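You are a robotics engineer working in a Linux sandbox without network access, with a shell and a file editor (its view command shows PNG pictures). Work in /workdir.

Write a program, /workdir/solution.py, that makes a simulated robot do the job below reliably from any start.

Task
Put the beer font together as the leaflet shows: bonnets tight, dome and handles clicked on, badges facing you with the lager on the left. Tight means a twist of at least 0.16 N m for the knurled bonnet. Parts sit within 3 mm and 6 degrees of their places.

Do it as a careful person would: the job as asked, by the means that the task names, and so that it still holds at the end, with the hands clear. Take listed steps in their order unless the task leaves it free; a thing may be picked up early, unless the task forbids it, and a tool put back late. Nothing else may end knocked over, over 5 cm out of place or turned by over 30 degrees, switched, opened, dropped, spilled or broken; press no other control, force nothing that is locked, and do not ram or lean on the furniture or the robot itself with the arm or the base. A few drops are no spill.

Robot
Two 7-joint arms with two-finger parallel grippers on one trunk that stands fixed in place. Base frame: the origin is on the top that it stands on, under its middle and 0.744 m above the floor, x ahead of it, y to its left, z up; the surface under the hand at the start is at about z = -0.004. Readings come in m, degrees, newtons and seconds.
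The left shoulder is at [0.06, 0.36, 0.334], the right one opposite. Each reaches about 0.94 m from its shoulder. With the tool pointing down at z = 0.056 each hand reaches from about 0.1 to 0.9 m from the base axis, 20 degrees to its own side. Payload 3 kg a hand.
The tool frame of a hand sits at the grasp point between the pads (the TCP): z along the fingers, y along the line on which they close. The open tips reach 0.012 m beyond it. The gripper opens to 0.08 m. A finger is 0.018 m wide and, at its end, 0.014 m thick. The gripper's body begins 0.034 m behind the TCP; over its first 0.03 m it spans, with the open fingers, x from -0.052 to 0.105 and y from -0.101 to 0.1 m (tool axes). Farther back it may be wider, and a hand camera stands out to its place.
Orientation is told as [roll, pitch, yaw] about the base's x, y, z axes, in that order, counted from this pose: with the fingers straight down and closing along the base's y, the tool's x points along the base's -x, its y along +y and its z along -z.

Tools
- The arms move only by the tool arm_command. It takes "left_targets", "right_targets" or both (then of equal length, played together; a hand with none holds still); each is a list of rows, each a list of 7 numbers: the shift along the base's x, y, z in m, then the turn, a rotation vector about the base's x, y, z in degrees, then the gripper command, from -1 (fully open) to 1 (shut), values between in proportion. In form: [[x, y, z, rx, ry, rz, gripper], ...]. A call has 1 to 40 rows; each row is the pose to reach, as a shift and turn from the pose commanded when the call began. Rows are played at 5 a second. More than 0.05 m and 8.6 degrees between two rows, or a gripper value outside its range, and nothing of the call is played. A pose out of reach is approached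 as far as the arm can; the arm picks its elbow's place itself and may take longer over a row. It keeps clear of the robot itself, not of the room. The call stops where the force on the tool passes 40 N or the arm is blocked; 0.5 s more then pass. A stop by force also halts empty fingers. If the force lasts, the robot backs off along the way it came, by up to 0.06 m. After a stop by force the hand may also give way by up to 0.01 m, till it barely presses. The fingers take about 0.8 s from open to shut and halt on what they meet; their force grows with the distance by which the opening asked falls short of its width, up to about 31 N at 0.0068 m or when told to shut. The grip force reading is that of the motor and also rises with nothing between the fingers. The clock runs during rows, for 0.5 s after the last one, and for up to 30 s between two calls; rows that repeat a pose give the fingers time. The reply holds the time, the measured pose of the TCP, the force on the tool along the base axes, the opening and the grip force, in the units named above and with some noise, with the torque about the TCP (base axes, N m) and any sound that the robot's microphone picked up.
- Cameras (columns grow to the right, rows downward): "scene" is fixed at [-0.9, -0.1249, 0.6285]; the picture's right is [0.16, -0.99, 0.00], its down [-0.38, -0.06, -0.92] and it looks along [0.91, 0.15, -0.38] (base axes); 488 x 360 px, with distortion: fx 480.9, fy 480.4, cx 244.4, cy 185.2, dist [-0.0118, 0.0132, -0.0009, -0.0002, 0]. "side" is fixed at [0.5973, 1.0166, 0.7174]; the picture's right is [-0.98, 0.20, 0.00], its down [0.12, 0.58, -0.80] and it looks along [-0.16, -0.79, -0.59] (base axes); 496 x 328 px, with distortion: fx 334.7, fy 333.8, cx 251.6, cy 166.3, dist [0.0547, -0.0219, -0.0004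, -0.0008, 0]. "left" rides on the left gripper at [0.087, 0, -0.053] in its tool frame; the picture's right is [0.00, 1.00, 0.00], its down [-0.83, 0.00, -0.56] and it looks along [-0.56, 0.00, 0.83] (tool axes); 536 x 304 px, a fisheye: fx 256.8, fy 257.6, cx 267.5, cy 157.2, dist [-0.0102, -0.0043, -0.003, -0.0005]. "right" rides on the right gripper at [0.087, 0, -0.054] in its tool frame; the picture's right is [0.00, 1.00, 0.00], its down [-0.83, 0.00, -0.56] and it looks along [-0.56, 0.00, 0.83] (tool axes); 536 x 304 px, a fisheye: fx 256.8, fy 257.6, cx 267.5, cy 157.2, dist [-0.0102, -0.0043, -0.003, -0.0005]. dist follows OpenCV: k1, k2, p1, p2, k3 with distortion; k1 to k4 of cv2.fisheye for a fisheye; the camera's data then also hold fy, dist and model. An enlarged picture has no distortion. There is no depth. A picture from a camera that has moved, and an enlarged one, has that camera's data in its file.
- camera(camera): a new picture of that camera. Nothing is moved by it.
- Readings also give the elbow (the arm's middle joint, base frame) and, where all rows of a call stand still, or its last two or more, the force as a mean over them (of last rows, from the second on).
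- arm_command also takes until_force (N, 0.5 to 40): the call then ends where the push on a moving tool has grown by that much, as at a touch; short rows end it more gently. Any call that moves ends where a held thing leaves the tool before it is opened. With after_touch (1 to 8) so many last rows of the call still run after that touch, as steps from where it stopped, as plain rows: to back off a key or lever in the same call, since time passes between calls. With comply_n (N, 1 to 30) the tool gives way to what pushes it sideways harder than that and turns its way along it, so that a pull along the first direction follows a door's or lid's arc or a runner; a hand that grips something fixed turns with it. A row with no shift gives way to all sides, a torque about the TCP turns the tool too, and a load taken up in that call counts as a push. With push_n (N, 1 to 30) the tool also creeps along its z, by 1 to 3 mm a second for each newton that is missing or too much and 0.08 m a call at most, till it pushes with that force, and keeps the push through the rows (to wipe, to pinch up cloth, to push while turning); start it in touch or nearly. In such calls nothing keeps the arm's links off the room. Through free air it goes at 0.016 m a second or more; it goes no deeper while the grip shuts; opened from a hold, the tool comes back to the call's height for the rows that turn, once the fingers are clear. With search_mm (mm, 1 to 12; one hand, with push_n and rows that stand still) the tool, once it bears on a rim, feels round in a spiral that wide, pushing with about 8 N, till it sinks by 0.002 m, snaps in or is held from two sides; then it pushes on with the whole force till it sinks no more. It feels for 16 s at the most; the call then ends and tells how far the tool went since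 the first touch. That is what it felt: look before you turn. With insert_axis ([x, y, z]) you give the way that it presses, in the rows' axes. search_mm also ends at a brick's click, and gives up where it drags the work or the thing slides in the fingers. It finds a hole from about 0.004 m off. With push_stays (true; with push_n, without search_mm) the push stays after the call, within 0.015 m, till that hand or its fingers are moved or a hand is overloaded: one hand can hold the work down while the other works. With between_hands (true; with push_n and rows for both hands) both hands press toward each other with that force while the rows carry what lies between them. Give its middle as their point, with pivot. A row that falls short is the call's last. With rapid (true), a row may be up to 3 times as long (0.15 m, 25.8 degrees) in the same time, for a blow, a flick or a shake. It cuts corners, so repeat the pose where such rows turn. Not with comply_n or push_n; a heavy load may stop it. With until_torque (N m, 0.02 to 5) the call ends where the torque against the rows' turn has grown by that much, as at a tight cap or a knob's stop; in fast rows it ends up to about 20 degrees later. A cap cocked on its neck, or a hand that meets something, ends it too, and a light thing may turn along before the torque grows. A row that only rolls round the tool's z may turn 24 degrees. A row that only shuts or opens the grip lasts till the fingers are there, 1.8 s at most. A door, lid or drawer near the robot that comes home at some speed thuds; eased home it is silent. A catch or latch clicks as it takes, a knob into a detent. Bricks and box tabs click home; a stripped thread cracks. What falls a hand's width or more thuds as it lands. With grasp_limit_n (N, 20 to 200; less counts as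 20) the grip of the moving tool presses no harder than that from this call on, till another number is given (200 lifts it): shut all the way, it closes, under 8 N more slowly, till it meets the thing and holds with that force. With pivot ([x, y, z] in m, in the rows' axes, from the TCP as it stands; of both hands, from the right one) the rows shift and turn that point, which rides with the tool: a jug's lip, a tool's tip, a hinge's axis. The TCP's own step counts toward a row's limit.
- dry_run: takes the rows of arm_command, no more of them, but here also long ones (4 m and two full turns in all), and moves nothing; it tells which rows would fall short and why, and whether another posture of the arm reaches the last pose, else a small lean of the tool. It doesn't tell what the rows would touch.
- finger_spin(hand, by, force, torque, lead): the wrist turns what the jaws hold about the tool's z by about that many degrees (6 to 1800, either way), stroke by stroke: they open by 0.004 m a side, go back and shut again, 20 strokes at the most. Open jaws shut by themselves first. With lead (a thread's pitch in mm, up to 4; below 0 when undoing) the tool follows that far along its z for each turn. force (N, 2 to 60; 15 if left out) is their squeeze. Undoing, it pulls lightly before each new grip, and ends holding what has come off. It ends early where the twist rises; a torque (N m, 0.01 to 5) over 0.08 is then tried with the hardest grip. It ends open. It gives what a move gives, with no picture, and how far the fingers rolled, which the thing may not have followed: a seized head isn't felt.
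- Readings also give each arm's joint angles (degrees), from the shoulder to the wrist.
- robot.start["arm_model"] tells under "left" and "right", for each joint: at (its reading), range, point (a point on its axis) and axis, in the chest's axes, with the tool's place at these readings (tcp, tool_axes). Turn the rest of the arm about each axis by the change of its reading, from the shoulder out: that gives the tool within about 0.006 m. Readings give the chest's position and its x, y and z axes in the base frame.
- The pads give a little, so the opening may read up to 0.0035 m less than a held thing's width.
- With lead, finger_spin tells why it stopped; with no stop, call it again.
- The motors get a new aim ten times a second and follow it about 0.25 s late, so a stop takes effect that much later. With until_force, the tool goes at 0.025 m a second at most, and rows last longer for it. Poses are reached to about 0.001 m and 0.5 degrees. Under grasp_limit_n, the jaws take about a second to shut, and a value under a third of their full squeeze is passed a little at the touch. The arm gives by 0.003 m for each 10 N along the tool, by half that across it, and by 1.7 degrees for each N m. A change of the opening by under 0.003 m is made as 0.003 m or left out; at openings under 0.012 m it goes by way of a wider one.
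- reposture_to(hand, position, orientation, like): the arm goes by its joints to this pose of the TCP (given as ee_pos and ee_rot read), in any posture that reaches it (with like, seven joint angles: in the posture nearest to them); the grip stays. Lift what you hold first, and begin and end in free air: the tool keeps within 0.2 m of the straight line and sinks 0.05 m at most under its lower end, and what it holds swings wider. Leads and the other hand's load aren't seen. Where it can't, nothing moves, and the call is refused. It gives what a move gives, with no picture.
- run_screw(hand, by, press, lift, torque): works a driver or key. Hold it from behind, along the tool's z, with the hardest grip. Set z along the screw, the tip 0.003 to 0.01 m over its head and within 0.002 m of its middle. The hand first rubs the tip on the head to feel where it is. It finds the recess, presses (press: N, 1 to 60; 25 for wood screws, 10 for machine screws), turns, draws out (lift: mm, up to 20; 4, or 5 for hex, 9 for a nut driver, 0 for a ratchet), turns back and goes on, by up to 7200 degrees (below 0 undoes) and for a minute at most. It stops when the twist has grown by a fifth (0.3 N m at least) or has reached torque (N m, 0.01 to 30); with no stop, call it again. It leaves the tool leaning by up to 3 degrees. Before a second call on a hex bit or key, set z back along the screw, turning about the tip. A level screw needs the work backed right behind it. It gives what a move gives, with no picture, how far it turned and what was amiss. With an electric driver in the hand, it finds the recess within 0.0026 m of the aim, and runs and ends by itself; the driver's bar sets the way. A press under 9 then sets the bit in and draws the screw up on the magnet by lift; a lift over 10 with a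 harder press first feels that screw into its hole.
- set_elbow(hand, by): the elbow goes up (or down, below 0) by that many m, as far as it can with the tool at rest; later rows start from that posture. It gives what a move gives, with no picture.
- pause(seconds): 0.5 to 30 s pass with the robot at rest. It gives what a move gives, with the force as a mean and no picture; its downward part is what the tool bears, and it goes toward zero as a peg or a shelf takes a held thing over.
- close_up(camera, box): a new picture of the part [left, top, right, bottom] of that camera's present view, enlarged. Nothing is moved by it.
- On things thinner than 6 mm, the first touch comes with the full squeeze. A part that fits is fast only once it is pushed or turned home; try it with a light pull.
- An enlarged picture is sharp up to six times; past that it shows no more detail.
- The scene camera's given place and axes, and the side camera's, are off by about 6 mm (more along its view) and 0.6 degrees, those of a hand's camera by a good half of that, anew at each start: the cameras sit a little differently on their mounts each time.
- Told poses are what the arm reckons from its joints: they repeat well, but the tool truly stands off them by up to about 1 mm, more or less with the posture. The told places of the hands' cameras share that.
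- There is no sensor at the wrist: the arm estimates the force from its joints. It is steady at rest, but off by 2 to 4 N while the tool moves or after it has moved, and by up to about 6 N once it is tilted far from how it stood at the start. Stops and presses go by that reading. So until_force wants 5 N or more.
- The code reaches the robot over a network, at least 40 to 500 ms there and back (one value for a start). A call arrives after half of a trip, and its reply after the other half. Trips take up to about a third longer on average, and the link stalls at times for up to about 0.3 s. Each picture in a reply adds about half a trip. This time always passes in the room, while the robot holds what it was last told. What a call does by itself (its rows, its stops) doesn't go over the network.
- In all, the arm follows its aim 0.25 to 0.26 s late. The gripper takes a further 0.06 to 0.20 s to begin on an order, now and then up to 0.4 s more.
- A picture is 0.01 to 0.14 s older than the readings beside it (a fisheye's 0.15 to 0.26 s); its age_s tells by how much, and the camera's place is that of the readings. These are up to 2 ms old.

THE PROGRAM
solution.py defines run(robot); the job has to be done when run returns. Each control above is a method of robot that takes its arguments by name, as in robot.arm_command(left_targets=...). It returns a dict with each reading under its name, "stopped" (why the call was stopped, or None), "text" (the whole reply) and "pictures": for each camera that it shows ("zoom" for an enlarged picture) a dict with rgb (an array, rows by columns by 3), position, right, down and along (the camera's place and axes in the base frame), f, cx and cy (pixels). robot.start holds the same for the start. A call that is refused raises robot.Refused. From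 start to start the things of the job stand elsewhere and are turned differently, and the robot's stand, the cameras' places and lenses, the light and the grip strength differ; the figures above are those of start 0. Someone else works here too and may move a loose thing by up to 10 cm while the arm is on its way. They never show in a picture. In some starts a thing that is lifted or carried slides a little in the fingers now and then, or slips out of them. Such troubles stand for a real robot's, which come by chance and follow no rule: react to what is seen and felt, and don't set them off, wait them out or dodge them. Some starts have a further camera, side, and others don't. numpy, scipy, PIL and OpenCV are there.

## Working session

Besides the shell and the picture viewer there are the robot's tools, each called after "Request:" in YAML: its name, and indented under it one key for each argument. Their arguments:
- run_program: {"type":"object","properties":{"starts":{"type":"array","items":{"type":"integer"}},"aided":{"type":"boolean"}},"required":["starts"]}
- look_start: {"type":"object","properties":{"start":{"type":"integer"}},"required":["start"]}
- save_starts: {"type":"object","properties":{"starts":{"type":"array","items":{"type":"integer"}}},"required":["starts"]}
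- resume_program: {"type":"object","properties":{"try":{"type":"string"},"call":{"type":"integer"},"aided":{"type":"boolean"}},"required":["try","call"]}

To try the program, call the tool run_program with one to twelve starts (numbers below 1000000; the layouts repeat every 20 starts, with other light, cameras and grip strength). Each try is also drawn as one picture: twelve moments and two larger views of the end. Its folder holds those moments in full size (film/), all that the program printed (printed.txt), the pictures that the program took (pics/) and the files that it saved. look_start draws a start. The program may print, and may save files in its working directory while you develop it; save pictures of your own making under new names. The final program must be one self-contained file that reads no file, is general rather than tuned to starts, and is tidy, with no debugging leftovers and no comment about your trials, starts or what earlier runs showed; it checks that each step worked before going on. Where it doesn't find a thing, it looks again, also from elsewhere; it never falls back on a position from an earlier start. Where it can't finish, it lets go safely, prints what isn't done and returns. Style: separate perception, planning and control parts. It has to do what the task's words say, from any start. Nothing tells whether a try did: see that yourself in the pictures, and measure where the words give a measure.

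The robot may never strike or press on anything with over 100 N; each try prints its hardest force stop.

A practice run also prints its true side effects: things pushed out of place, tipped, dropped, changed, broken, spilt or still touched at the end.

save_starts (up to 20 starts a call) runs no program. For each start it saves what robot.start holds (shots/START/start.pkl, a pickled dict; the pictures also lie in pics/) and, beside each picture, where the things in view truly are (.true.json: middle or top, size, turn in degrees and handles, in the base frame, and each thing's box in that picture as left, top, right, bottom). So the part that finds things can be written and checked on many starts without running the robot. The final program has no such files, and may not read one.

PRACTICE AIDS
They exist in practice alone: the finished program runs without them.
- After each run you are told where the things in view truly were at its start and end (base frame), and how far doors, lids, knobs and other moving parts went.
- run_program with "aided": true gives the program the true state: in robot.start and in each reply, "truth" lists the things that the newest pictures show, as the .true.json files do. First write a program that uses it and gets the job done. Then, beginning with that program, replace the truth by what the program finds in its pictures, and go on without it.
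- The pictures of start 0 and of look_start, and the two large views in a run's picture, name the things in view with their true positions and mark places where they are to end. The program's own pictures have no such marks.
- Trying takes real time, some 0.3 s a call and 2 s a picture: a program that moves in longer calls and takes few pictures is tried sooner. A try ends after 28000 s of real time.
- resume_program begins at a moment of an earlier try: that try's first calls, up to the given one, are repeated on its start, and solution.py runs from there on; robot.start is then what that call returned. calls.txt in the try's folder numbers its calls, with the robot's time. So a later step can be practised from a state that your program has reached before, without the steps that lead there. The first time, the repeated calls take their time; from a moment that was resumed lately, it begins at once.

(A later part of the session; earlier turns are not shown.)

View /workdir/v/a.png

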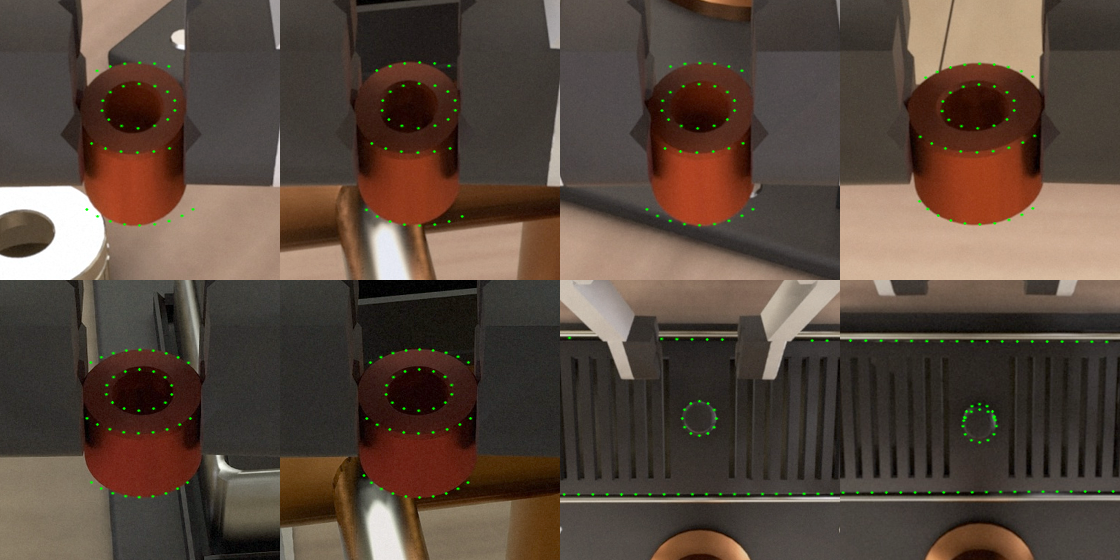

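```bash
cd /workdir && wc -l src/*.py dev/*.py && cat dev/build.sh dev/ed.py dev/lg.sh dev/res.sh && cat src/a_head.py src/b_solids.py src/c_parts.py
```

```text
    98 src/a_head.py
   210 src/b_solids.py
   159 src/c_parts.py
   166 src/d_view.py
   144 src/e_fit.py
   264 src/f_find.py
   105 src/g_kin.py
   188 src/h_space.py
   421 src/i_plan.py
   231 src/m_control.py
    95 src/n_scout.py
   251 src/o_fitter.py
   111 src/p_job.py
    56 dev/base.py
    12 dev/cv.py
   118 dev/dbg.py
    15 dev/e1.py
    17 dev/e2.py
    37 dev/e3.py
    53 dev/e4.py
    19 dev/e5.py
     5 dev/ed.py
    33 dev/lib.py
    69 dev/m1.py
    24 dev/m2.py
    32 dev/m3.py
    23 dev/m4.py
    17 dev/m5.py
    12 dev/map.py
    12 dev/mont.py
    41 dev/rl.py
    11 dev/st.py
    21 dev/t10.py
    39 dev/t11.py
     9 dev/t12.py
     6 dev/t2.py
    33 dev/t3.py
    22 dev/t4.py
    17 dev/t5.py
    13 dev/t6.py
    30 dev/t7.py
     6 dev/t8.py
    20 dev/t9.py
    19 dev/tab.py
    21 dev/tm.py
     8 dev/tr.py
    20 dev/vw.py
    31 dev/why.py
    16 dev/x1.py
    24 dev/x2.py
    27 dev/x3.py
    16 dev/xb.py
  3447 total
#!/bin/bash
cd /workdir; cat src/*.py "$@" > solution.py; python3 -m py_compile solution.py; rm -rf __pycache__
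def sub(f,a,b):
    f='/workdir/'+f;s=open(f).read();assert s.count(a)==1,(f,a[:60],s.count(a));open(f,'w').write(s.replace(a,b))
def between(f,a,b,new):
    "replaces from the start of a up to (not including) b"
    f='/workdir/'+f;s=open(f).read();assert s.count(a)==1,(f,a,s.count(a));i=s.index(a);j=s.index(b,i+1) if b else len(s);open(f,'w').write(s[:i]+new+s[j:])
#!/bin/bash
# usage: lg.sh RUN [lo hi] : events only, or all calls between two call numbers
d=$(ls -d /workdir/runs/*$1* | tail -1)
if [ -z "$2" ]; then grep -E "^[A-Z]|EXTRA|LIKE|STOP" $d/log.txt | grep -vE "^STEP|STOP.* uf\)" ; else awk -v lo=$2 -v hi=$3 '/^  #/{n=substr($1,2)+0} n>=lo&&n<=hi' $d/log.txt | grep -v " pause "; fi | sed -E 's/^ +//; s/ +/ /g; s/, /,/g; s/\[ /[/g; s/ \]/]/g; s/t[0-9]+\/[0-9]+ //; s/arm_c //; s/until_force/uf/; s/tool-d //; s/true-belief /T/; s/find_//; s/np.float64//g; s/np.(True|False)_/\1/g; s/array//g' | if [ -z "$M" ]; then sed -E 's/M \[[^]]*\] R \[[^]]*\]//'; else cat; fi | cut -c1-${W:-210}
#!/bin/bash
# usage: res.sh RUNPREFIX CALL [stop title] : dev build that resumes from that state
cd /workdir; python3 -c "
import glob,sys
b=open(glob.glob('runs/$1*/state$2.pkl')[0],'rb').read()
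print('RESUME=bytes.fromhex(%r)'%b.hex());print('STOP_AT=%r'%'$3')" > /tmp/res.py; dev/build.sh /tmp/res.py dev/dbg.py $4
"""Assembles the beer font in the order of its leaflet.

The file has five parts: geometry, shapes, perception, planning and control, then the job.
Lengths are in metres and angles in degrees, but for the shapes, which are drawn in millimetres.
"""
import contextlib
import functools
import itertools
import math
from typing import NamedTuple

import cv2
import numpy as np
from scipy.linalg import block_diag
from scipy.sparse.csgraph import dijkstra
from scipy.spatial.distance import cdist
from scipy.spatial.transform import Rotation

MM = 0.001
UP = np.array([0.0, 0.0, 1.0])
DOWNWARD = np.diag([-1.0, 1, -1, 1])


# ======================================================================================
# Geometry
# ======================================================================================

def shift(x, y=None, z=None):
    """A pure translation, as a 4 x 4 pose."""
    pose = np.eye(4)
    pose[:3, 3] = x if y is None else (x, y, z)
    return pose


def turn(axis, degrees):
    """A pure rotation about a named or given axis, as a 4 x 4 pose."""
    if isinstance(axis, str):
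        axis = np.eye(3)["xyz".index(axis)]
    pose = np.eye(4)
    pose[:3, :3] = cv2.Rodrigues(unit(np.asarray(axis, float)) * math.radians(degrees))[0]
    return pose


def inverse(pose):
    result = np.eye(4)
    result[:3, :3] = pose[:3, :3].T
    result[:3, 3] = -pose[:3, :3].T @ pose[:3, 3]
    return result


def apply(pose, points):
    return np.asarray(points, float) @ pose[:3, :3].T + pose[:3, 3]


def length(vectors):
    return np.linalg.norm(vectors, axis=-1)


def unit(vectors):
    return vectors / np.maximum(length(vectors), 1e-12)[..., None]


def nudged(pose, step):
    """The pose shifted by step[:3] and turned about its own origin by step[3:6] (radians)."""
    result = pose.copy()
    result[:3, :3] = cv2.Rodrigues(np.array(step[3:6], float))[0] @ pose[:3, :3]
    result[:3, 3] += step[:3]
    return result


def difference(start, end):
    """The step for which nudged(start, step) is end."""
    spin = Rotation.from_matrix(end[:3, :3] @ start[:3, :3].T).as_rotvec()
    return np.concatenate([end[:3, 3] - start[:3, 3], spin])


def angle_between(a, b):
    return math.degrees(math.acos(np.clip(unit(a) @ unit(b), -1, 1)))


def heading(vector):
    return math.degrees(math.atan2(vector[1], vector[0]))


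def wrapped(degrees):
    return (degrees + 180) % 360 - 180


def lattice(*axes):
    """Every combination of the given values, one to a row."""
    return np.stack(np.meshgrid(*axes, indexing="ij"), -1).reshape(-1, len(axes)).astype(float)


def span(reach, step):
    """Evenly spaced values from -reach to reach, zero among them."""
    count = int(round(reach / step))
    return np.arange(-count, count + 1) * step


# ======================================================================================
# Shapes
# ======================================================================================

def line_points(a, b, spacing):
    """Points along a straight edge, with the edge's direction at each."""
    count = int(round(length(b - a) / spacing))
    points = a + ((np.arange(count) + 0.5) / max(count, 1))[:, None] * (b - a)
    return points, np.tile(unit(b - a), (count, 1))


class Lathe:
    """A body of revolution about z, from (radius, height) pairs. Rings are visible creases."""

    def __init__(self, profile, rings=(), pose=None, outlined=True):
        self.profile = np.array(profile, float)
        self.rings = rings
        self.pose = np.eye(4) if pose is None else pose
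        self.into = inverse(self.pose)
        self.outlined = outlined
        self.cones = [(*a, *b) for a, b in zip(self.profile, self.profile[1:]) if b[1] > a[1]]

    @staticmethod
    def circle(radius, height, spacing):
        angles = np.linspace(0, 2 * math.pi, max(12, int(2 * math.pi * radius / spacing)), False)
        outward = np.stack([np.cos(angles), np.sin(angles), 0 * angles], 1)
        return outward * radius + height * UP, np.cross(UP, outward), outward

    def edges(self, eye, spacing):
        """Yields the points and directions of the edges that may show from the eye."""
        for radius, height in self.rings:
            yield self.circle(radius, height, spacing)[:2]
        if not self.outlined:
            return
        closed = np.vstack([[0, self.profile[0, 1]], self.profile, [0, self.profile[-1, 1]]])
        for before, corner, after in zip(closed, closed[1:], closed[2:]):
            if corner[0] > 0 and tuple(corner) not in self.rings:
                points, along, outward = self.circle(*corner, spacing)
                faces = [((outward * side[1] - UP * side[0]) * (eye - points)).sum(1) > 0
                         for side in (corner - before, after - corner)]
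                yield points[faces[0] != faces[1]], along[faces[0] != faces[1]]
        for r0, z0, r1, z1 in self.cones:
            cosine = (r0 + (r1 - r0) * (eye[2] - z0) / (z1 - z0)) / max(length(eye[:2]), 1e-6)
            for sign in (-1, 1) if abs(cosine) < 1 else ():
                angle = math.atan2(eye[1], eye[0]) + sign * math.acos(cosine)
                outward = np.array([math.cos(angle), math.sin(angle), 0])
                yield line_points(outward * r0 + UP * z0, outward * r1 + UP * z1, spacing)

    def hides(self, points, eye, skin):
        """Which points have this body, grown by skin, between them and the eye."""
        hidden = np.zeros(len(points), bool)
        ray = eye - points
        rise = np.where(np.abs(ray[:, 2]) < 1e-9, 1e-9, ray[:, 2])
        for r0, z0, r1, z1 in self.cones:
            ends = (np.array([[z0 - skin], [z1 + skin]]) - points[:, 2]) / rise
            first, last = np.maximum(ends.min(0), 0), np.minimum(ends.max(0), 1)
            slope = (r1 - r0) / (z1 - z0)
            radius, growth = r0 + skin + slope * (points[:, 2] - z0), slope * rise
            a = (ray[:, :2] ** 2).sum(1) - growth ** 2
            b = (ray[:, :2] * points[:, :2]).sum(1) - radius * growth
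            c = (points[:, :2] ** 2).sum(1) - radius ** 2
            for t in (first, last, np.clip(-b / np.maximum(a, 1e-9), first, last)):
                hidden |= (first < last) & (a * t * t + 2 * b * t + c < 0)
        return hidden

    def distance(self, points):
        radius, height = length(points[:, :2]), points[:, 2]
        nearest = np.full(len(points), np.inf)
        for r0, z0, r1, z1 in self.cones:
            level = np.clip(height, z0, z1)
            aside = np.maximum(radius - r0 - (r1 - r0) * (level - z0) / (z1 - z0), 0)
            nearest = np.minimum(nearest, np.hypot(aside, height - level))
        return nearest

    def corners(self):
        radius = self.profile[:, 0].max()
        return lattice((-radius, radius), (-radius, radius), self.profile[[0, -1], 1])

    def surface(self, spacing):
        levels = [np.linspace((r0, z0), (r1, z1), int((z1 - z0) / spacing) + 2)
                  for r0, z0, r1, z1 in self.cones]
        return np.vstack([self.circle(*level, spacing)[0]
                          for level in np.unique(np.vstack(levels), axis=0)])


class Block:
    """A box between two values on each axis. With rim, the edges of its top always show."""

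    def __init__(self, xs, ys, zs, rim=False, pose=None, outlined=True):
        self.bounds = np.sort(np.array([xs, ys, zs], float), 1).T
        self.rim = rim
        self.pose = np.eye(4) if pose is None else pose
        self.into = inverse(self.pose)
        self.outlined = outlined

    def edges(self, eye, spacing):
        facing = np.array([eye < self.bounds[0], eye > self.bounds[1]])
        for (along, u, v), i, j in itertools.product(((0, 1, 2), (1, 0, 2), (2, 0, 1)),
                                                     (0, 1), (0, 1)):
            on_rim = self.rim and along != 2 and j == 1
            if on_rim or (self.outlined and facing[i, u] != facing[j, v]):
                ends = self.bounds.copy()
                ends[:, u], ends[:, v] = self.bounds[i, u], self.bounds[j, v]
                yield line_points(ends[0], ends[1], spacing)

    def hides(self, points, eye, skin):
        ray = eye - points
        grown = self.bounds + np.array([[-skin], [skin]])
        ends = (grown[:, None] - points) / np.where(np.abs(ray) < 1e-9, 1e-9, ray)
        return np.maximum(ends.min(0).max(1), 0) < np.minimum(ends.max(0).min(1), 1)

    def distance(self, points):
        return length(points - np.clip(points, *self.bounds))

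    def corners(self):
        return lattice(*self.bounds.T)

    def surface(self, spacing):
        points = lattice(*(np.linspace(a, b, int((b - a) / spacing) + 2) for a, b in self.bounds.T))
        return points[(points[:, None] == self.bounds).any((1, 2))]


class Lines:
    """Straight edges that show on a body, each given by its two ends. They take up no room."""

    def __init__(self, ends):
        self.ends = np.array(ends, float)
        self.pose = self.into = np.eye(4)

    def edges(self, eye, spacing):
        return [line_points(a, b, spacing) for a, b in self.ends]

    def hides(self, points, eye, skin):
        return np.zeros(len(points), bool)

    def distance(self, points):
        return np.full(len(points), np.inf)

    def corners(self):
        return self.ends.reshape(-1, 3)

    def surface(self, spacing):
        return self.corners()


class Thing:
    """A list of solids at a pose in the room and at some scale."""

    def __init__(self, kind, solids, pose, scale=1.0):
        self.kind, self.solids, self.pose, self.scale = kind, solids, pose, scale

    @property
    def origin(self):
        return self.pose[:3, 3]

    @property
    def axis(self):
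        return self.pose[:3, 2]

    def at(self, pose, scale=None):
        return Thing(self.kind, self.solids, pose, scale or self.scale)

    def point(self, *drawn):
        """Where points of the drawing lie in the room."""
        drawn = np.array(drawn[0] if len(drawn) == 1 else drawn, float)
        return apply(self.pose, drawn * self.scale * MM)

    def frame(self, x, y, z):
        return self.pose @ shift(np.array([x, y, z]) * self.scale * MM)

    def drawn(self, points):
        """Where points of the room lie in the drawing."""
        return apply(inverse(self.pose), points) / (self.scale * MM)

    def corners(self):
        return self.point(np.vstack([apply(s.pose, s.corners()) for s in self.solids]))

    def surface(self, spacing):
        return self.point(np.vstack([apply(s.pose, s.surface(spacing / MM)) for s in self.solids]))

    def ball(self):
        """The middle and radius of a ball that holds the thing."""
        corners = self.corners()
        middle = (corners.min(0) + corners.max(0)) / 2
        return middle, length(corners - middle).max()

    def distance(self, points):
        drawn = self.drawn(points)
        return np.min([s.distance(apply(s.into, drawn)) for s in self.solids],
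                      0) * self.scale * MM

    def hides(self, points, eye, skin=-0.1):
        drawn, eye = self.drawn(points), self.drawn(eye)
        return np.any([s.hides(apply(s.into, drawn), apply(s.into, eye), skin)
                       for s in self.solids], 0)

    def outline(self, eye, spacing, others=()):
        """The points and directions of the edges that show from the eye."""
        points, along = [np.zeros((0, 3))], [np.zeros((0, 3))]
        for solid in self.solids:
            for edge in solid.edges(apply(solid.into, self.drawn(eye)), spacing / MM):
                points.append(self.point(apply(solid.pose, edge[0])))
                along.append(edge[1] @ (self.pose @ solid.pose)[:3, :3].T)
        points, along = np.vstack(points), np.vstack(along)
        hidden = self.hides(points, eye)
        for other in others:
            hidden |= other.hides(points, eye, skin=0.5)
        return points[~hidden], along[~hidden]


# The font stands on the origin of its drawing. Its taps point along -x, and +y is on the left.
SIDES = {"left": 1, "right": -1}
PLATE_TOP, RACK_TOP, COLUMN_TOP, SLOT_TOP, TAP_TOP = 6.2, 9.5, 234.0, 222.0, 211.7
TRAY_X, TAP_X, TAP_Y = -105.0, -75.0, 62.0


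def walls(x, y, thickness, height, pose=None):
    """Four walls whose outer faces lie so far from their middle."""
    return [Block(xs, ys, (1, height), pose=pose, outlined=False) for side in (1, -1)
            for xs, ys in (((side * (x - thickness), side * x), (-y, y)),
                           ((-x, x), (side * (y - thickness), side * y)))]


def tap_shape(pose=None):
    return Lathe([(5.5, 138), (8.4, 180), (14, 180), (14, 201.4), (12, 201.4), (12, TAP_TOP)],
                 [(12, TAP_TOP), (9.9, TAP_TOP), (14, 201.4)], pose)


def font_shape():
    solids = [Block((-165, 45), (-110, 110), (0.3, 4.5)),
              Block((-162, 42), (-107, 107), (4.5, PLATE_TOP), outlined=False),
              *walls(49, 94, 3, 11, shift(TRAY_X, 0, 0)),
              Lathe([(36, 5), (36, 10), (25, 18), (25, COLUMN_TOP)],
                    [(25, COLUMN_TOP), (21.9, COLUMN_TOP)]),
              Lathe([(17, -100), (19, -98), (19, 98), (17, 100)],
                    pose=shift(0, 0, 190) @ turn("x", 90))]
    for side in SIDES.values():
        solids += [Block((-7.6, 7.6), (side * 32.4, side * 91.6), (205, SLOT_TOP)),
                   tap_shape(shift(TAP_X, side * TAP_Y, 0)),
                   Lathe([(8, TAP_X), (8, 0)], pose=shift(0, side * TAP_Y, 190) @ turn("y", 90))]
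        solids += [Lathe([(3.5, 5), (3.5, 6.4)], [(3.5, 6.4)], shift(x, side * 95, 0), False)
                   for x in (-35, 30)]
    return solids


def rack_shape():
    solids = [Block((-60, 60), (-115, 115), (0, RACK_TOP), rim=True)]
    solids += [Block((-42, -28), (y - 29, y + 29), (RACK_TOP, 22), outlined=False)
               for y in (-50, 50)]
    solids += [Lathe([(r, RACK_TOP), (r, 17)], [(r, 17), (r - 3.7, 17)], shift(35, y, 0))
               for r, y in ((15.8, 85), (15.8, 30), (13.2, -30), (13.2, -85))]
    return solids


def leaflet_shape():
    return [Block((0, 185), (-202, 202), (0, 1)),
            Block((0, 2), (-202, 202), (0, 290), pose=turn("y", 27)),
            Block((132, 185), (-190, 190), (1, 250), outlined=False)]


def tray_shape():
    corners = np.array([(45.3, 90.5), (-45.3, 90.5), (-45.3, -90.5), (45.3, -90.5)])
    return [Block((-45, 45), (-90, 90), (0, 2), outlined=False), *walls(45, 90, 2.7, 24),
            Lines([[(*a, 23.8), (*b, 23.8)] for a, b in zip(corners, np.roll(corners, 1, 0))])]


class Kind:
    """What is known of a kind of thing.

    Its colour is a range each of redness, yellowness and brightness, and shows at the probes.
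    It is sought in steps of grain. Each rest is a way to lie on a level top, with the turn about
    the vertical after which it looks the same; the usual rests come first. With hollow, the middle
    of its top shows dark.
    """

    def __init__(self, solids, colour, probes, grain, rests, usual=1, hollow=False):
        self.solids, self.colour, self.probes = solids, colour, np.array(probes, float)
        self.grain, self.rests, self.usual, self.hollow = grain * MM, rests, usual, hollow


def upright(period=0):
    return np.eye(4), period


def lying(radius, middle, tilt=90):
    return shift(0, 0, radius) @ turn("y", tilt) @ shift(0, 0, -middle), 180


def upturned(height, period=0):
    return shift(0, 0, height) @ turn("y", 180), period


BLACK = ((-0.25, 0.3), (-0.3, 0.3), (0, 0.55))
HOLE = ((-0.5, 1.0), (-0.5, 1.0), (0, 0.42))
PAPER = ((-0.1, 0.1), (-0.1, 0.1), (0.6, 9))
WHITE = ((-0.15, 0.19), (-0.15, 0.21), (0.68, 9))
STEEL = ((-0.2, 0.17), (-0.2, 0.3), (0.4, 9))
RED = ((0.68, 9), (-0.6, 0.6), (0.4, 9))
SHADED_RED = ((0.68, 9), (-0.6, 0.4), (0.15, 9))
COPPER = ((0.38, 1.1), (0.05, 1.7), (0.4, 9))
YELLOW = ((0.1, 0.7), (0.55, 9), (0.7, 9))
GREEN = ((-9, -0.03), (0.2, 9), (0.25, 9))
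BADGE = [Block((-4, 4), (-25.9, 25.9), (0, 57.8), rim=True)]

# Things are sought in this order, so that the plainer ones keep their places from the others.
KINDS = {
    "plate": Kind([Block((-105, 105), (-110, 110), (0.3, 4.5))], BLACK,
                  lattice((0, -80, 80), (0, -80, 80), [5]), 8, [upright(90)]),
    "grid": Kind([Block((-41, 41), (-86, 86), (0, 3.5)), Lathe([(8, 3.5), (8, 19.6)], [(8, 19.6)])],
                 BLACK, lattice((0, -30, 30), (0, -75, 75), [3]), 6, [upright(180)]),
    "tray": Kind(tray_shape(), STEEL, lattice((0, -25, 25), (0, -65, 65), [8]), 6,
                 [upright(180), upturned(24, 180)]),
    "dome": Kind([Lathe([(20.5, 0), (20.5, 8.3), (26, 8.3), (26, 19.2), (20, 23), (11, 26.5),
                         (0, 28)], [(26, 19.2)])], COPPER,
                 lattice((0, -12, 12), (0, -12, 12), [20]), 3, [upright(), lying(26, 14), upturned(28)]),
    "lager badge": Kind(BADGE, YELLOW, lattice([0], (0, -20, 20), (50, 25)), 3,
                        [upright(180), lying(4, 29)]),
    "cider badge": Kind(BADGE, GREEN, lattice([0], (0, -20, 20), (50, 25)), 3,
                        [upright(180), lying(4, 29)]),
    "seal": Kind([Lathe([(7.7, 0), (7.7, 9)], [(7.7, 9), (3.8, 9)])], RED,
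                 lattice((4, -4), (4, -4), [9]), 1.6, [upright(), lying(7.7, 4.5)]),
    "bonnet": Kind([Lathe([(17, 0), (17, 14.7)], [(17, 14.7), (6.8, 14.7)])], STEEL,
                   lattice((-8.5, 8.5), (-8.5, 8.5), [13]), 2.2,
                   [upright(), lying(17, 7.4), upturned(14.7)], hollow=True),
    "piston": Kind([Lathe([(8, 0), (8, 15), (6, 15), (6, 48), (5.3, 50)], [(5.3, 50), (8, 15)])],
                   WHITE, lattice([0], [0], (25, 5, 14, 36, 46)), 2.6,
                   [upright(), lying(7.4, 25, 93.5), upturned(50)], 2),
    "handle": Kind([Lathe([(10.45, 0), (10.45, 18), (12.7, 65.4), (7.8, 71.8)])], BLACK,
                   lattice([0], [0], (36, 6, 20, 52, 65)), 2.8,
                   [upright(), lying(12.4, 36, 87), upturned(72)], 2),
}

# The hand is drawn in the tool frame.
HAND_BODY = [Block((-23, 23), (-101, 101), (-65, -34)), Block((-32, 32), (-101, 101), (-105, -65)),
             Block((-24, 24), (-90, 90), (-145, -105)), Block((-52, -23), (-18, 18), (-92, -50)),
             Block((32, 72), (-8, 8), (-112, -75)), Block((72, 112), (-16, 16), (-98, -64)),
             Block((72, 105), (-16, 16), (-64, -48))]
PAD_MIDDLE, PAD_HALF = 3.2, 8.8


def finger_shape(opening):
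    half = opening / MM / 2
    return [Block((-x, x), (side * (half + inner), side * (half + outer)), zs)
            for side in (1, -1)
            for x, inner, outer, zs in ((PAD_HALF, 0, 14, (-5.6, 12)), (10, 6, 20, (-16, -5.6)),
                                        (10.5, 11, 27, (-34, -16)))]


def pad_edges(opening):
    """The edges of the finger pads that the hand's own camera sees."""
    ends = np.array([[(8.8, 9.1, -5), (8.8, 9.1, 8.5)], [(8.8, 0, -5.4), (8.8, 9, -5.4)],
                     [(8.8, 0, 9.9), (8.8, 8, 9.9)], [(-8, 8.1, -5.4), (8, 8.1, -5.4)],
                     [(-8.8, 0, -5.4), (-8.8, 7, -5.4)]]) + [0, opening / MM / 2, 0]
    return [Lines(ends), Lines(ends * [1, -1, 1])]


def stand_shape():
    """The fixed parts of the robot, in the base frame: its mast and the feet of its arms."""
    solids = [Lathe([(58, -12), (58, 60), (45, 60), (45, 95)], pose=shift(-15, 0, 0)),
              Block((-140, 62), (-32, 32), (88, 120)),
              Lathe([(27, 0), (27, 900)], pose=shift(-24, 0, 100) @ turn("y", -11))]
    for side in SIDES.values():
        foot = shift(60, side * 360, 0)
        solids += [Block((-150, 97), (-93, 93), (-12, 1), pose=foot),
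                   Block((-155, -20), (-92, 92), (0, 75), pose=foot),
                   Lathe([(82, 0), (74, 50), (60, 140), (58, 215)], pose=foot)]
    return solids
```

```bash
cd /workdir && cat src/d_view.py src/e_fit.py
```

```text
# ======================================================================================
# Perception
# ======================================================================================

def sample(image, pixels):
    """The image's values at the pixels, which may be an array of any shape."""
    flat = np.ascontiguousarray(pixels, np.float32).reshape(-1, 2)
    padded = np.resize(flat, (len(flat) // 1024 + 1, 1024, 2))
    values = cv2.remap(image, padded, None, cv2.INTER_LINEAR, borderMode=cv2.BORDER_REPLICATE)
    values = values.reshape(-1, *image.shape[2:])[:len(flat)]
    return values.reshape(*pixels.shape[:-1], *image.shape[2:])


class View:
    """An enlarged picture, which is free of distortion, with the pose of its camera."""

    def __init__(self, picture, camera, tool, opening):
        self.rgb = picture["rgb"]
        self.focal = picture["f"]
        self.centre = np.array([picture["cx"], picture["cy"]])
        self.told = shift(picture["position"])
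        axes = np.column_stack([picture["right"], picture["down"], picture["along"]])
        self.told[:3, :3] = Rotation.from_matrix(axes).as_matrix()
        self.camera, self.tool, self.opening = camera, tool, opening
        self.hand = [Thing("hand", finger_shape(opening) + HAND_BODY[:1], tool)]
        self.levels, self.fields = [], {}
        self.smooth = cv2.blur(self.rgb, (3, 3))
        self.light = np.clip(np.percentile(self.smooth[::4, ::4, 0], 70), 110, 190)
        self.clear = np.ones(self.rgb.shape[:2], np.float32)

    @property
    def pose(self):
        return self.told @ self.camera.correction

    @property
    def eye(self):
        return self.pose[:3, 3]

    def project(self, points):
        pose = self.pose
        local = (points - pose[:3, 3]) @ pose[:3, :3]
        return self.centre + self.focal * local[..., :2] / np.maximum(local[..., 2:], 1e-4)

    def rays(self, pixels):
        flat = (np.asarray(pixels, float) - self.centre) / self.focal
        return np.concatenate([flat, np.ones_like(flat[..., :1])], -1) @ self.pose[:3, :3].T

    def at_height(self, pixels, height):
        rays = self.rays(pixels)
        return self.eye + rays * ((height - self.eye[2]) / np.minimum(rays[..., 2:], -1e-3))

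    def contains(self, pixels, border=3):
        size = np.array(self.rgb.shape[1::-1])
        return ((pixels >= border) & (pixels <= size - 1 - border)).all(-1)

    def shows(self, middle, radius):
        return self.contains(self.project(middle), -radius / self.pixel_size(middle))

    def cover(self, things):
        """Leaves out the parts of the picture that these things fill."""
        for thing in things:
            for solid in thing.solids:
                points = thing.point(apply(solid.pose, solid.surface(25)))
                points = points[apply(inverse(self.pose), points)[:, 2] > 0.02]
                if len(points):
                    hull = cv2.convexHull(self.project(points).astype(np.int32))
                    cv2.fillConvexPoly(self.clear, hull, 0)
        self.fields.clear()

    def seen(self, pixels):
        return sample(self.clear, pixels) * self.contains(pixels)

    def pixel_size(self, point):
        return max(apply(inverse(self.pose), point)[2], 0.03) / self.focal

    def normals(self, points, along):
        """The unit normals, in the picture, of edges through the points."""
        step = unit(self.project(points + along * 1e-4) - self.project(points))
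        return np.stack([-step[:, 1], step[:, 0]], 1)

    def level(self, index):
        """The picture halved so many times, its dark tones stretched and its colours deepened."""
        if not self.levels:
            tones = 26 * np.sqrt(self.rgb.astype(np.float32) + 20)
            hues = cv2.GaussianBlur(tones - tones.mean(2, keepdims=True), (0, 0), 1.0)
            self.levels.append(cv2.GaussianBlur(tones, (0, 0), 0.7) + 2 * hues)
        while len(self.levels) <= index:
            self.levels.append(cv2.pyrDown(self.levels[-1]))
        return self.levels[index]

    def tinted(self, points, colour):
        """For each point: whether it has a colour in that range, and whether it is seen at all."""
        pixels = self.project(points)
        seen = self.seen(pixels) > 0.9
        red, green, blue = ((5.0 + sample(self.smooth, pixels[seen])) / self.camera.cast).T
        found = np.stack([np.log(red / green), np.log(green / blue),
                          np.maximum(red, green) / self.light], 1)
        result = np.array([seen, seen], float)
        low, high = np.transpose(colour)
        result[0, seen] = ((found > low) & (found < high)).all(1)
        return result

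    def field(self, index):
        """For each pixel of a level: the doubled direction of its edge, and whether it counts."""
        if index not in self.fields:
            dx = cv2.Scharr(self.level(index), cv2.CV_32F, 1, 0, scale=1 / 32)
            dy = cv2.Scharr(self.level(index), cv2.CV_32F, 0, 1, scale=1 / 32)
            xx, yy, xy = (dx * dx).sum(2), (dy * dy).sum(2), (dx * dy).sum(2)
            energy = xx + yy
            floor = (2 * np.median(energy) + 0.5 * cv2.GaussianBlur(energy, (0, 0), 3)
                     + (self.level(index).mean(2) / 85) ** 3)
            gain = 0.8 / (energy + floor) + 0.5 / (energy + floor + 1500)
            edges = np.dstack([(xx - yy) * gain, 2 * xy * gain])
            edges -= 0.7 * cv2.GaussianBlur(edges, (0, 0), 8)  # wood grain runs one way all over
            counts = np.pad(self.clear[::2 ** index, ::2 ** index][1:-1, 1:-1], 1)[..., None]
            self.fields[index] = np.dstack([edges * counts, counts])
        return self.fields[index]

    def agreement(self, points, along, offsets, tolerance):
        """For each offset: how much of the edges the picture bears out, and how much it shows."""
        index = int(np.clip(math.log2(tolerance / self.pixel_size(points.mean(0))) + 0.5, 0, 5))
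        nx, ny = self.normals(points, along).T
        weight = length(np.cross(along, unit(points - self.eye)))
        wanted = (np.stack([nx * nx - ny * ny, 2 * nx * ny, 1 + 0 * nx]) * weight).T
        local = (apply(inverse(self.pose), points).T.astype(np.float32)[:, None]
                 + (offsets @ self.pose[:3, :3]).T.astype(np.float32)[:, :, None])
        focal, cx, cy = np.float32([self.focal, *self.centre]) / 2 ** index
        gain = focal / np.maximum(local[2], 1e-3)
        found = cv2.remap(self.field(index), local[0] * gain + cx, local[1] * gain + cy,
                          cv2.INTER_LINEAR)
        sums = np.einsum("opc,pc->co", found, wanted.astype(np.float32))
        return np.array([sums[0] + sums[1], sums[2]])

    def snap(self, points, along, reach):
        """Finds the picture's edge near each point: its pixel, its normal and a weight."""
        reach = max(reach / self.pixel_size(points.mean(0)), 2.0)
        index = int(np.clip(math.log2(reach / 5), 0, 4))
        stride = 2 ** index
        steps = span(reach / stride + 2, 1.0)
        pixels, normals = self.project(points), self.normals(points, along)
        across = pixels[:, None] / stride + steps[:, None] * normals[:, None]
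        sideways = span(2, 1.0)[:, None, None, None] * (normals[:, None, ::-1] * [1, -1])
        colours = sample(self.level(index), across + sideways).mean(0)
        slope = length(colours[:, 2:] - colours[:, :-2]) / 2
        before, here, after = slope[:, :-2], slope[:, 1:-1], slope[:, 2:]
        nearness = np.exp(-(steps[2:-2] * stride / reach) ** 2)
        merit = np.where((here >= before) & (here > after), here / (here + 15) * nearness, 0)
        pick = np.arange(len(points)), merit.argmax(1)
        before, here, after = before[pick], here[pick], after[pick]
        fine = np.clip(0.5 * (after - before) / np.maximum(2 * here - before - after, 1e-6), -1, 1)
        found = pixels + ((steps[2:-2][pick[1]] + fine) * stride)[:, None] * normals
        weight = (merit[pick] > 0) * here ** 2 / (here ** 2 + 36) * self.seen(found)
        return found, normals, weight

    def edge_planes(self, points, along, reach):
        """The planes through the eye and the edges found near the points, with weights."""
        found, normals, weight = self.snap(points, along, reach)
        planes = np.cross(self.rays(found), self.rays(found + normals[:, ::-1] * [1, -1]))
        return unit(planes), weight

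    def outline(self, thing, spacing, others=()):
        points, along = thing.outline(self.eye, spacing, [*others, *self.hand])
        inside = self.contains(self.project(points))
        return points[inside], along[inside]


def match(thing, views, offsets, tolerance, others=(), samples=400):
    """From 0 to 1, how well the views show the thing's edges, for each offset from its place."""
    middle, radius = thing.ball()
    sums, most = np.zeros((2, len(offsets))), 1
    for view in views:
        rows = np.flatnonzero(view.contains(view.project(middle + offsets),
                                            -0.4 * radius / view.pixel_size(middle)))
        if not len(rows):
            continue
        points, along = thing.outline(view.eye, max(1.3 * tolerance, radius / 16),
                                      [*others, *view.hand])
        if len(points):
            some = np.linspace(0, len(points) - 1, min(samples, len(points))).astype(int)
            for part in np.array_split(rows, len(rows) // 4000 + 1):
                sums[:, part] += view.agreement(points[some], along[some], offsets[part], tolerance)
            most = max(most, len(some))
    return sums[0] / (sums[1] + 0.2 * most)


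def grade(thing, views, tolerance, others=()):
    """From 0 to 1, how well the views show the thing's edges. Its worst side counts for more."""
    middle, radius = thing.ball()
    sums, most = np.zeros((2, 4)), 60
    for view in views:
        if not view.shows(middle, 0.4 * radius):
            continue
        points, along = thing.outline(view.eye, radius / 20, [*others, *view.hand])
        outward = np.cross(along, points - view.eye)
        outward *= np.sign((outward * (points - middle)).sum(1))[:, None]
        across = np.cross(unit(middle - view.eye), thing.pose[:3, 1])
        sides = np.round(np.arctan2(outward @ across, outward @ thing.pose[:3, 1]) * 2 / math.pi) % 4
        for side in np.unique(sides):
            sums[:, int(side)] += view.agreement(points[sides == side], along[sides == side],
                                                 np.zeros((1, 3)), tolerance)[:, 0]
        most = max(most, len(points))
    overall = sums[0].sum() / (sums[1].sum() + most * min(0.05 * len(views), 0.5))
    return 0.6 * overall + 0.4 * ((sums[0] + 4 * overall) / (sums[1] + 4)).min()


def best_match(guesses, views, offsets, tolerance, others=()):
    """The guess, shifted by one of the offsets, that the views bear out best."""
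    scores = np.array([match(guess, views, offsets, tolerance, others) for guess in guesses])
    guess, offset = np.unravel_index(scores.argmax(), scores.shape)
    return guesses[guess].at(shift(offsets[offset]) @ guesses[guess].pose)


def freedom(millimetres, degrees=0, percent=0.0, axes=DOWNWARD):
    """How far a thing may be from its guess: along and about the axes of a pose, and in size."""
    spread = np.diag([*np.broadcast_to(millimetres, 3) * MM,
                      *np.radians(np.broadcast_to(degrees, 3)), percent / 100])
    return block_diag(axes[:3, :3], axes[:3, :3], 1) @ spread


def edge_errors(thing, view, reach, others):
    """How far the thing's edges lie from those in a view.

    Returns the errors, their weights, the size of a pixel, and how the errors change with the
    thing's pose and size (7 columns) and with the camera's pose on its mount (6 columns).
    """
    points, along = view.outline(thing, thing.ball()[1] / 36, others)
    if len(points) < 4:
        return None
    planes, weight = view.edge_planes(points, along, reach)
    lever, ray, axes = points - thing.origin, points - view.eye, view.pose[:3, :3]
    return ((ray * planes).sum(1), weight, np.full(len(ray), view.pixel_size(points.mean(0))),
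            np.column_stack([planes, np.cross(lever, planes), (lever * planes).sum(1)]),
            -np.hstack([planes @ axes, np.cross(ray, planes) @ axes]))


def robust_step(errors, weight, pixel, effect, reach, state):
    """The step that best removes the errors, for unknowns that should each stay within 1 of 0."""
    step = np.zeros(len(state))
    for share in (1, 0.7, 0.5, 0.35, 0.25, 0.25):
        spread = np.maximum(share * reach, 0.6 * pixel)
        trust = 0.2 * weight / (spread * (1 + ((errors + effect @ step) / spread) ** 2)) ** 2
        step = np.linalg.solve(effect.T @ (effect * trust[:, None]) + np.eye(len(state)),
                               -effect.T @ (errors * trust) - state)
    return step


def fit(thing, views, spread, reaches, others=()):
    """The thing with its edges drawn onto those of the views, over shrinking reaches (mm)."""
    views = [view for view in views if view.shows(*thing.ball())]
    state, scale = np.zeros(7), thing.scale
    for reach in np.array(reaches) * MM:
        terms = [edge_errors(thing, view, reach, others) for view in views]
        if not any(terms):
            break
        errors, weight, pixel, effect, _ = map(np.concatenate, zip(*filter(None, terms)))
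        step = robust_step(errors, weight, pixel, effect @ spread, reach, state)
        state += step
        thing = thing.at(nudged(thing.pose, spread @ step), scale * (1 + spread[6] @ state))
    return thing


def pads_in(view):
    return Thing("pads", pad_edges(view.opening), view.tool)


def colour_cast(views):
    """The colour that the white of the fingers has in these views."""
    colours = []
    for view in views:
        beside_pads = lattice([8.8], np.array([1, -1]) * (view.opening / MM / 2 + 11.5), span(3, 1))
        pixels = view.project(apply(view.tool, beside_pads * MM))
        colours.append(sample(view.smooth, pixels[view.contains(pixels)]))
    white = 5.0 + np.median(np.vstack(colours), 0)
    return white / white.max()


def centre_camera(camera, views):
    """Sets a camera's place on its mount by where it sees its own finger pads."""
    pads = pads_in(views[0])
    offsets = lattice(span(0.01, 0.0008), span(0.01, 0.0008), span(0.015, 0.0015))
    seen = best_match([pads], views, offsets @ views[0].told[:3, :3].T, 0.0008)
    seen = fit(seen, views, freedom(3), (1, 0.5))
    camera.correction = shift((pads.origin - seen.origin) @ views[0].told[:3, :3])
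    camera.cast = colour_cast(views)


def calibrate(font, font_views, pad_views, reaches):
    """Fits the font's pose and size together with the cameras' poses on their mounts."""
    cameras = list(dict.fromkeys(view.camera for view in font_views))
    spread = block_diag(freedom(20, (0, 0, 10), 10), *[freedom(3, 0.5)[:6, :6]] * len(cameras))
    state = np.zeros(len(spread))
    for reach in np.array(reaches) * MM:
        terms = []
        for view in font_views + pad_views:
            of_font = view in font_views
            found = (edge_errors(font, view, reach, ()) if of_font
                     else edge_errors(pads_in(view), view, 0.0006, ()))
            if found:
                effect = [found[3] * of_font] + [found[4] * (c is view.camera) for c in cameras]
                terms.append((found[0], found[1] * (1 if of_font else 5), found[2],
                              np.hstack(effect) @ spread))
        step = robust_step(*map(np.concatenate, zip(*terms)), reach, state)
        state += step
        step = spread @ step
        font = font.at(nudged(font.pose, step), font.scale * (1 + step[6]))
        for camera, change in zip(cameras, step[7:].reshape(-1, 6)):
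            camera.correction = camera.correction @ nudged(np.eye(4), change)
    return font
```

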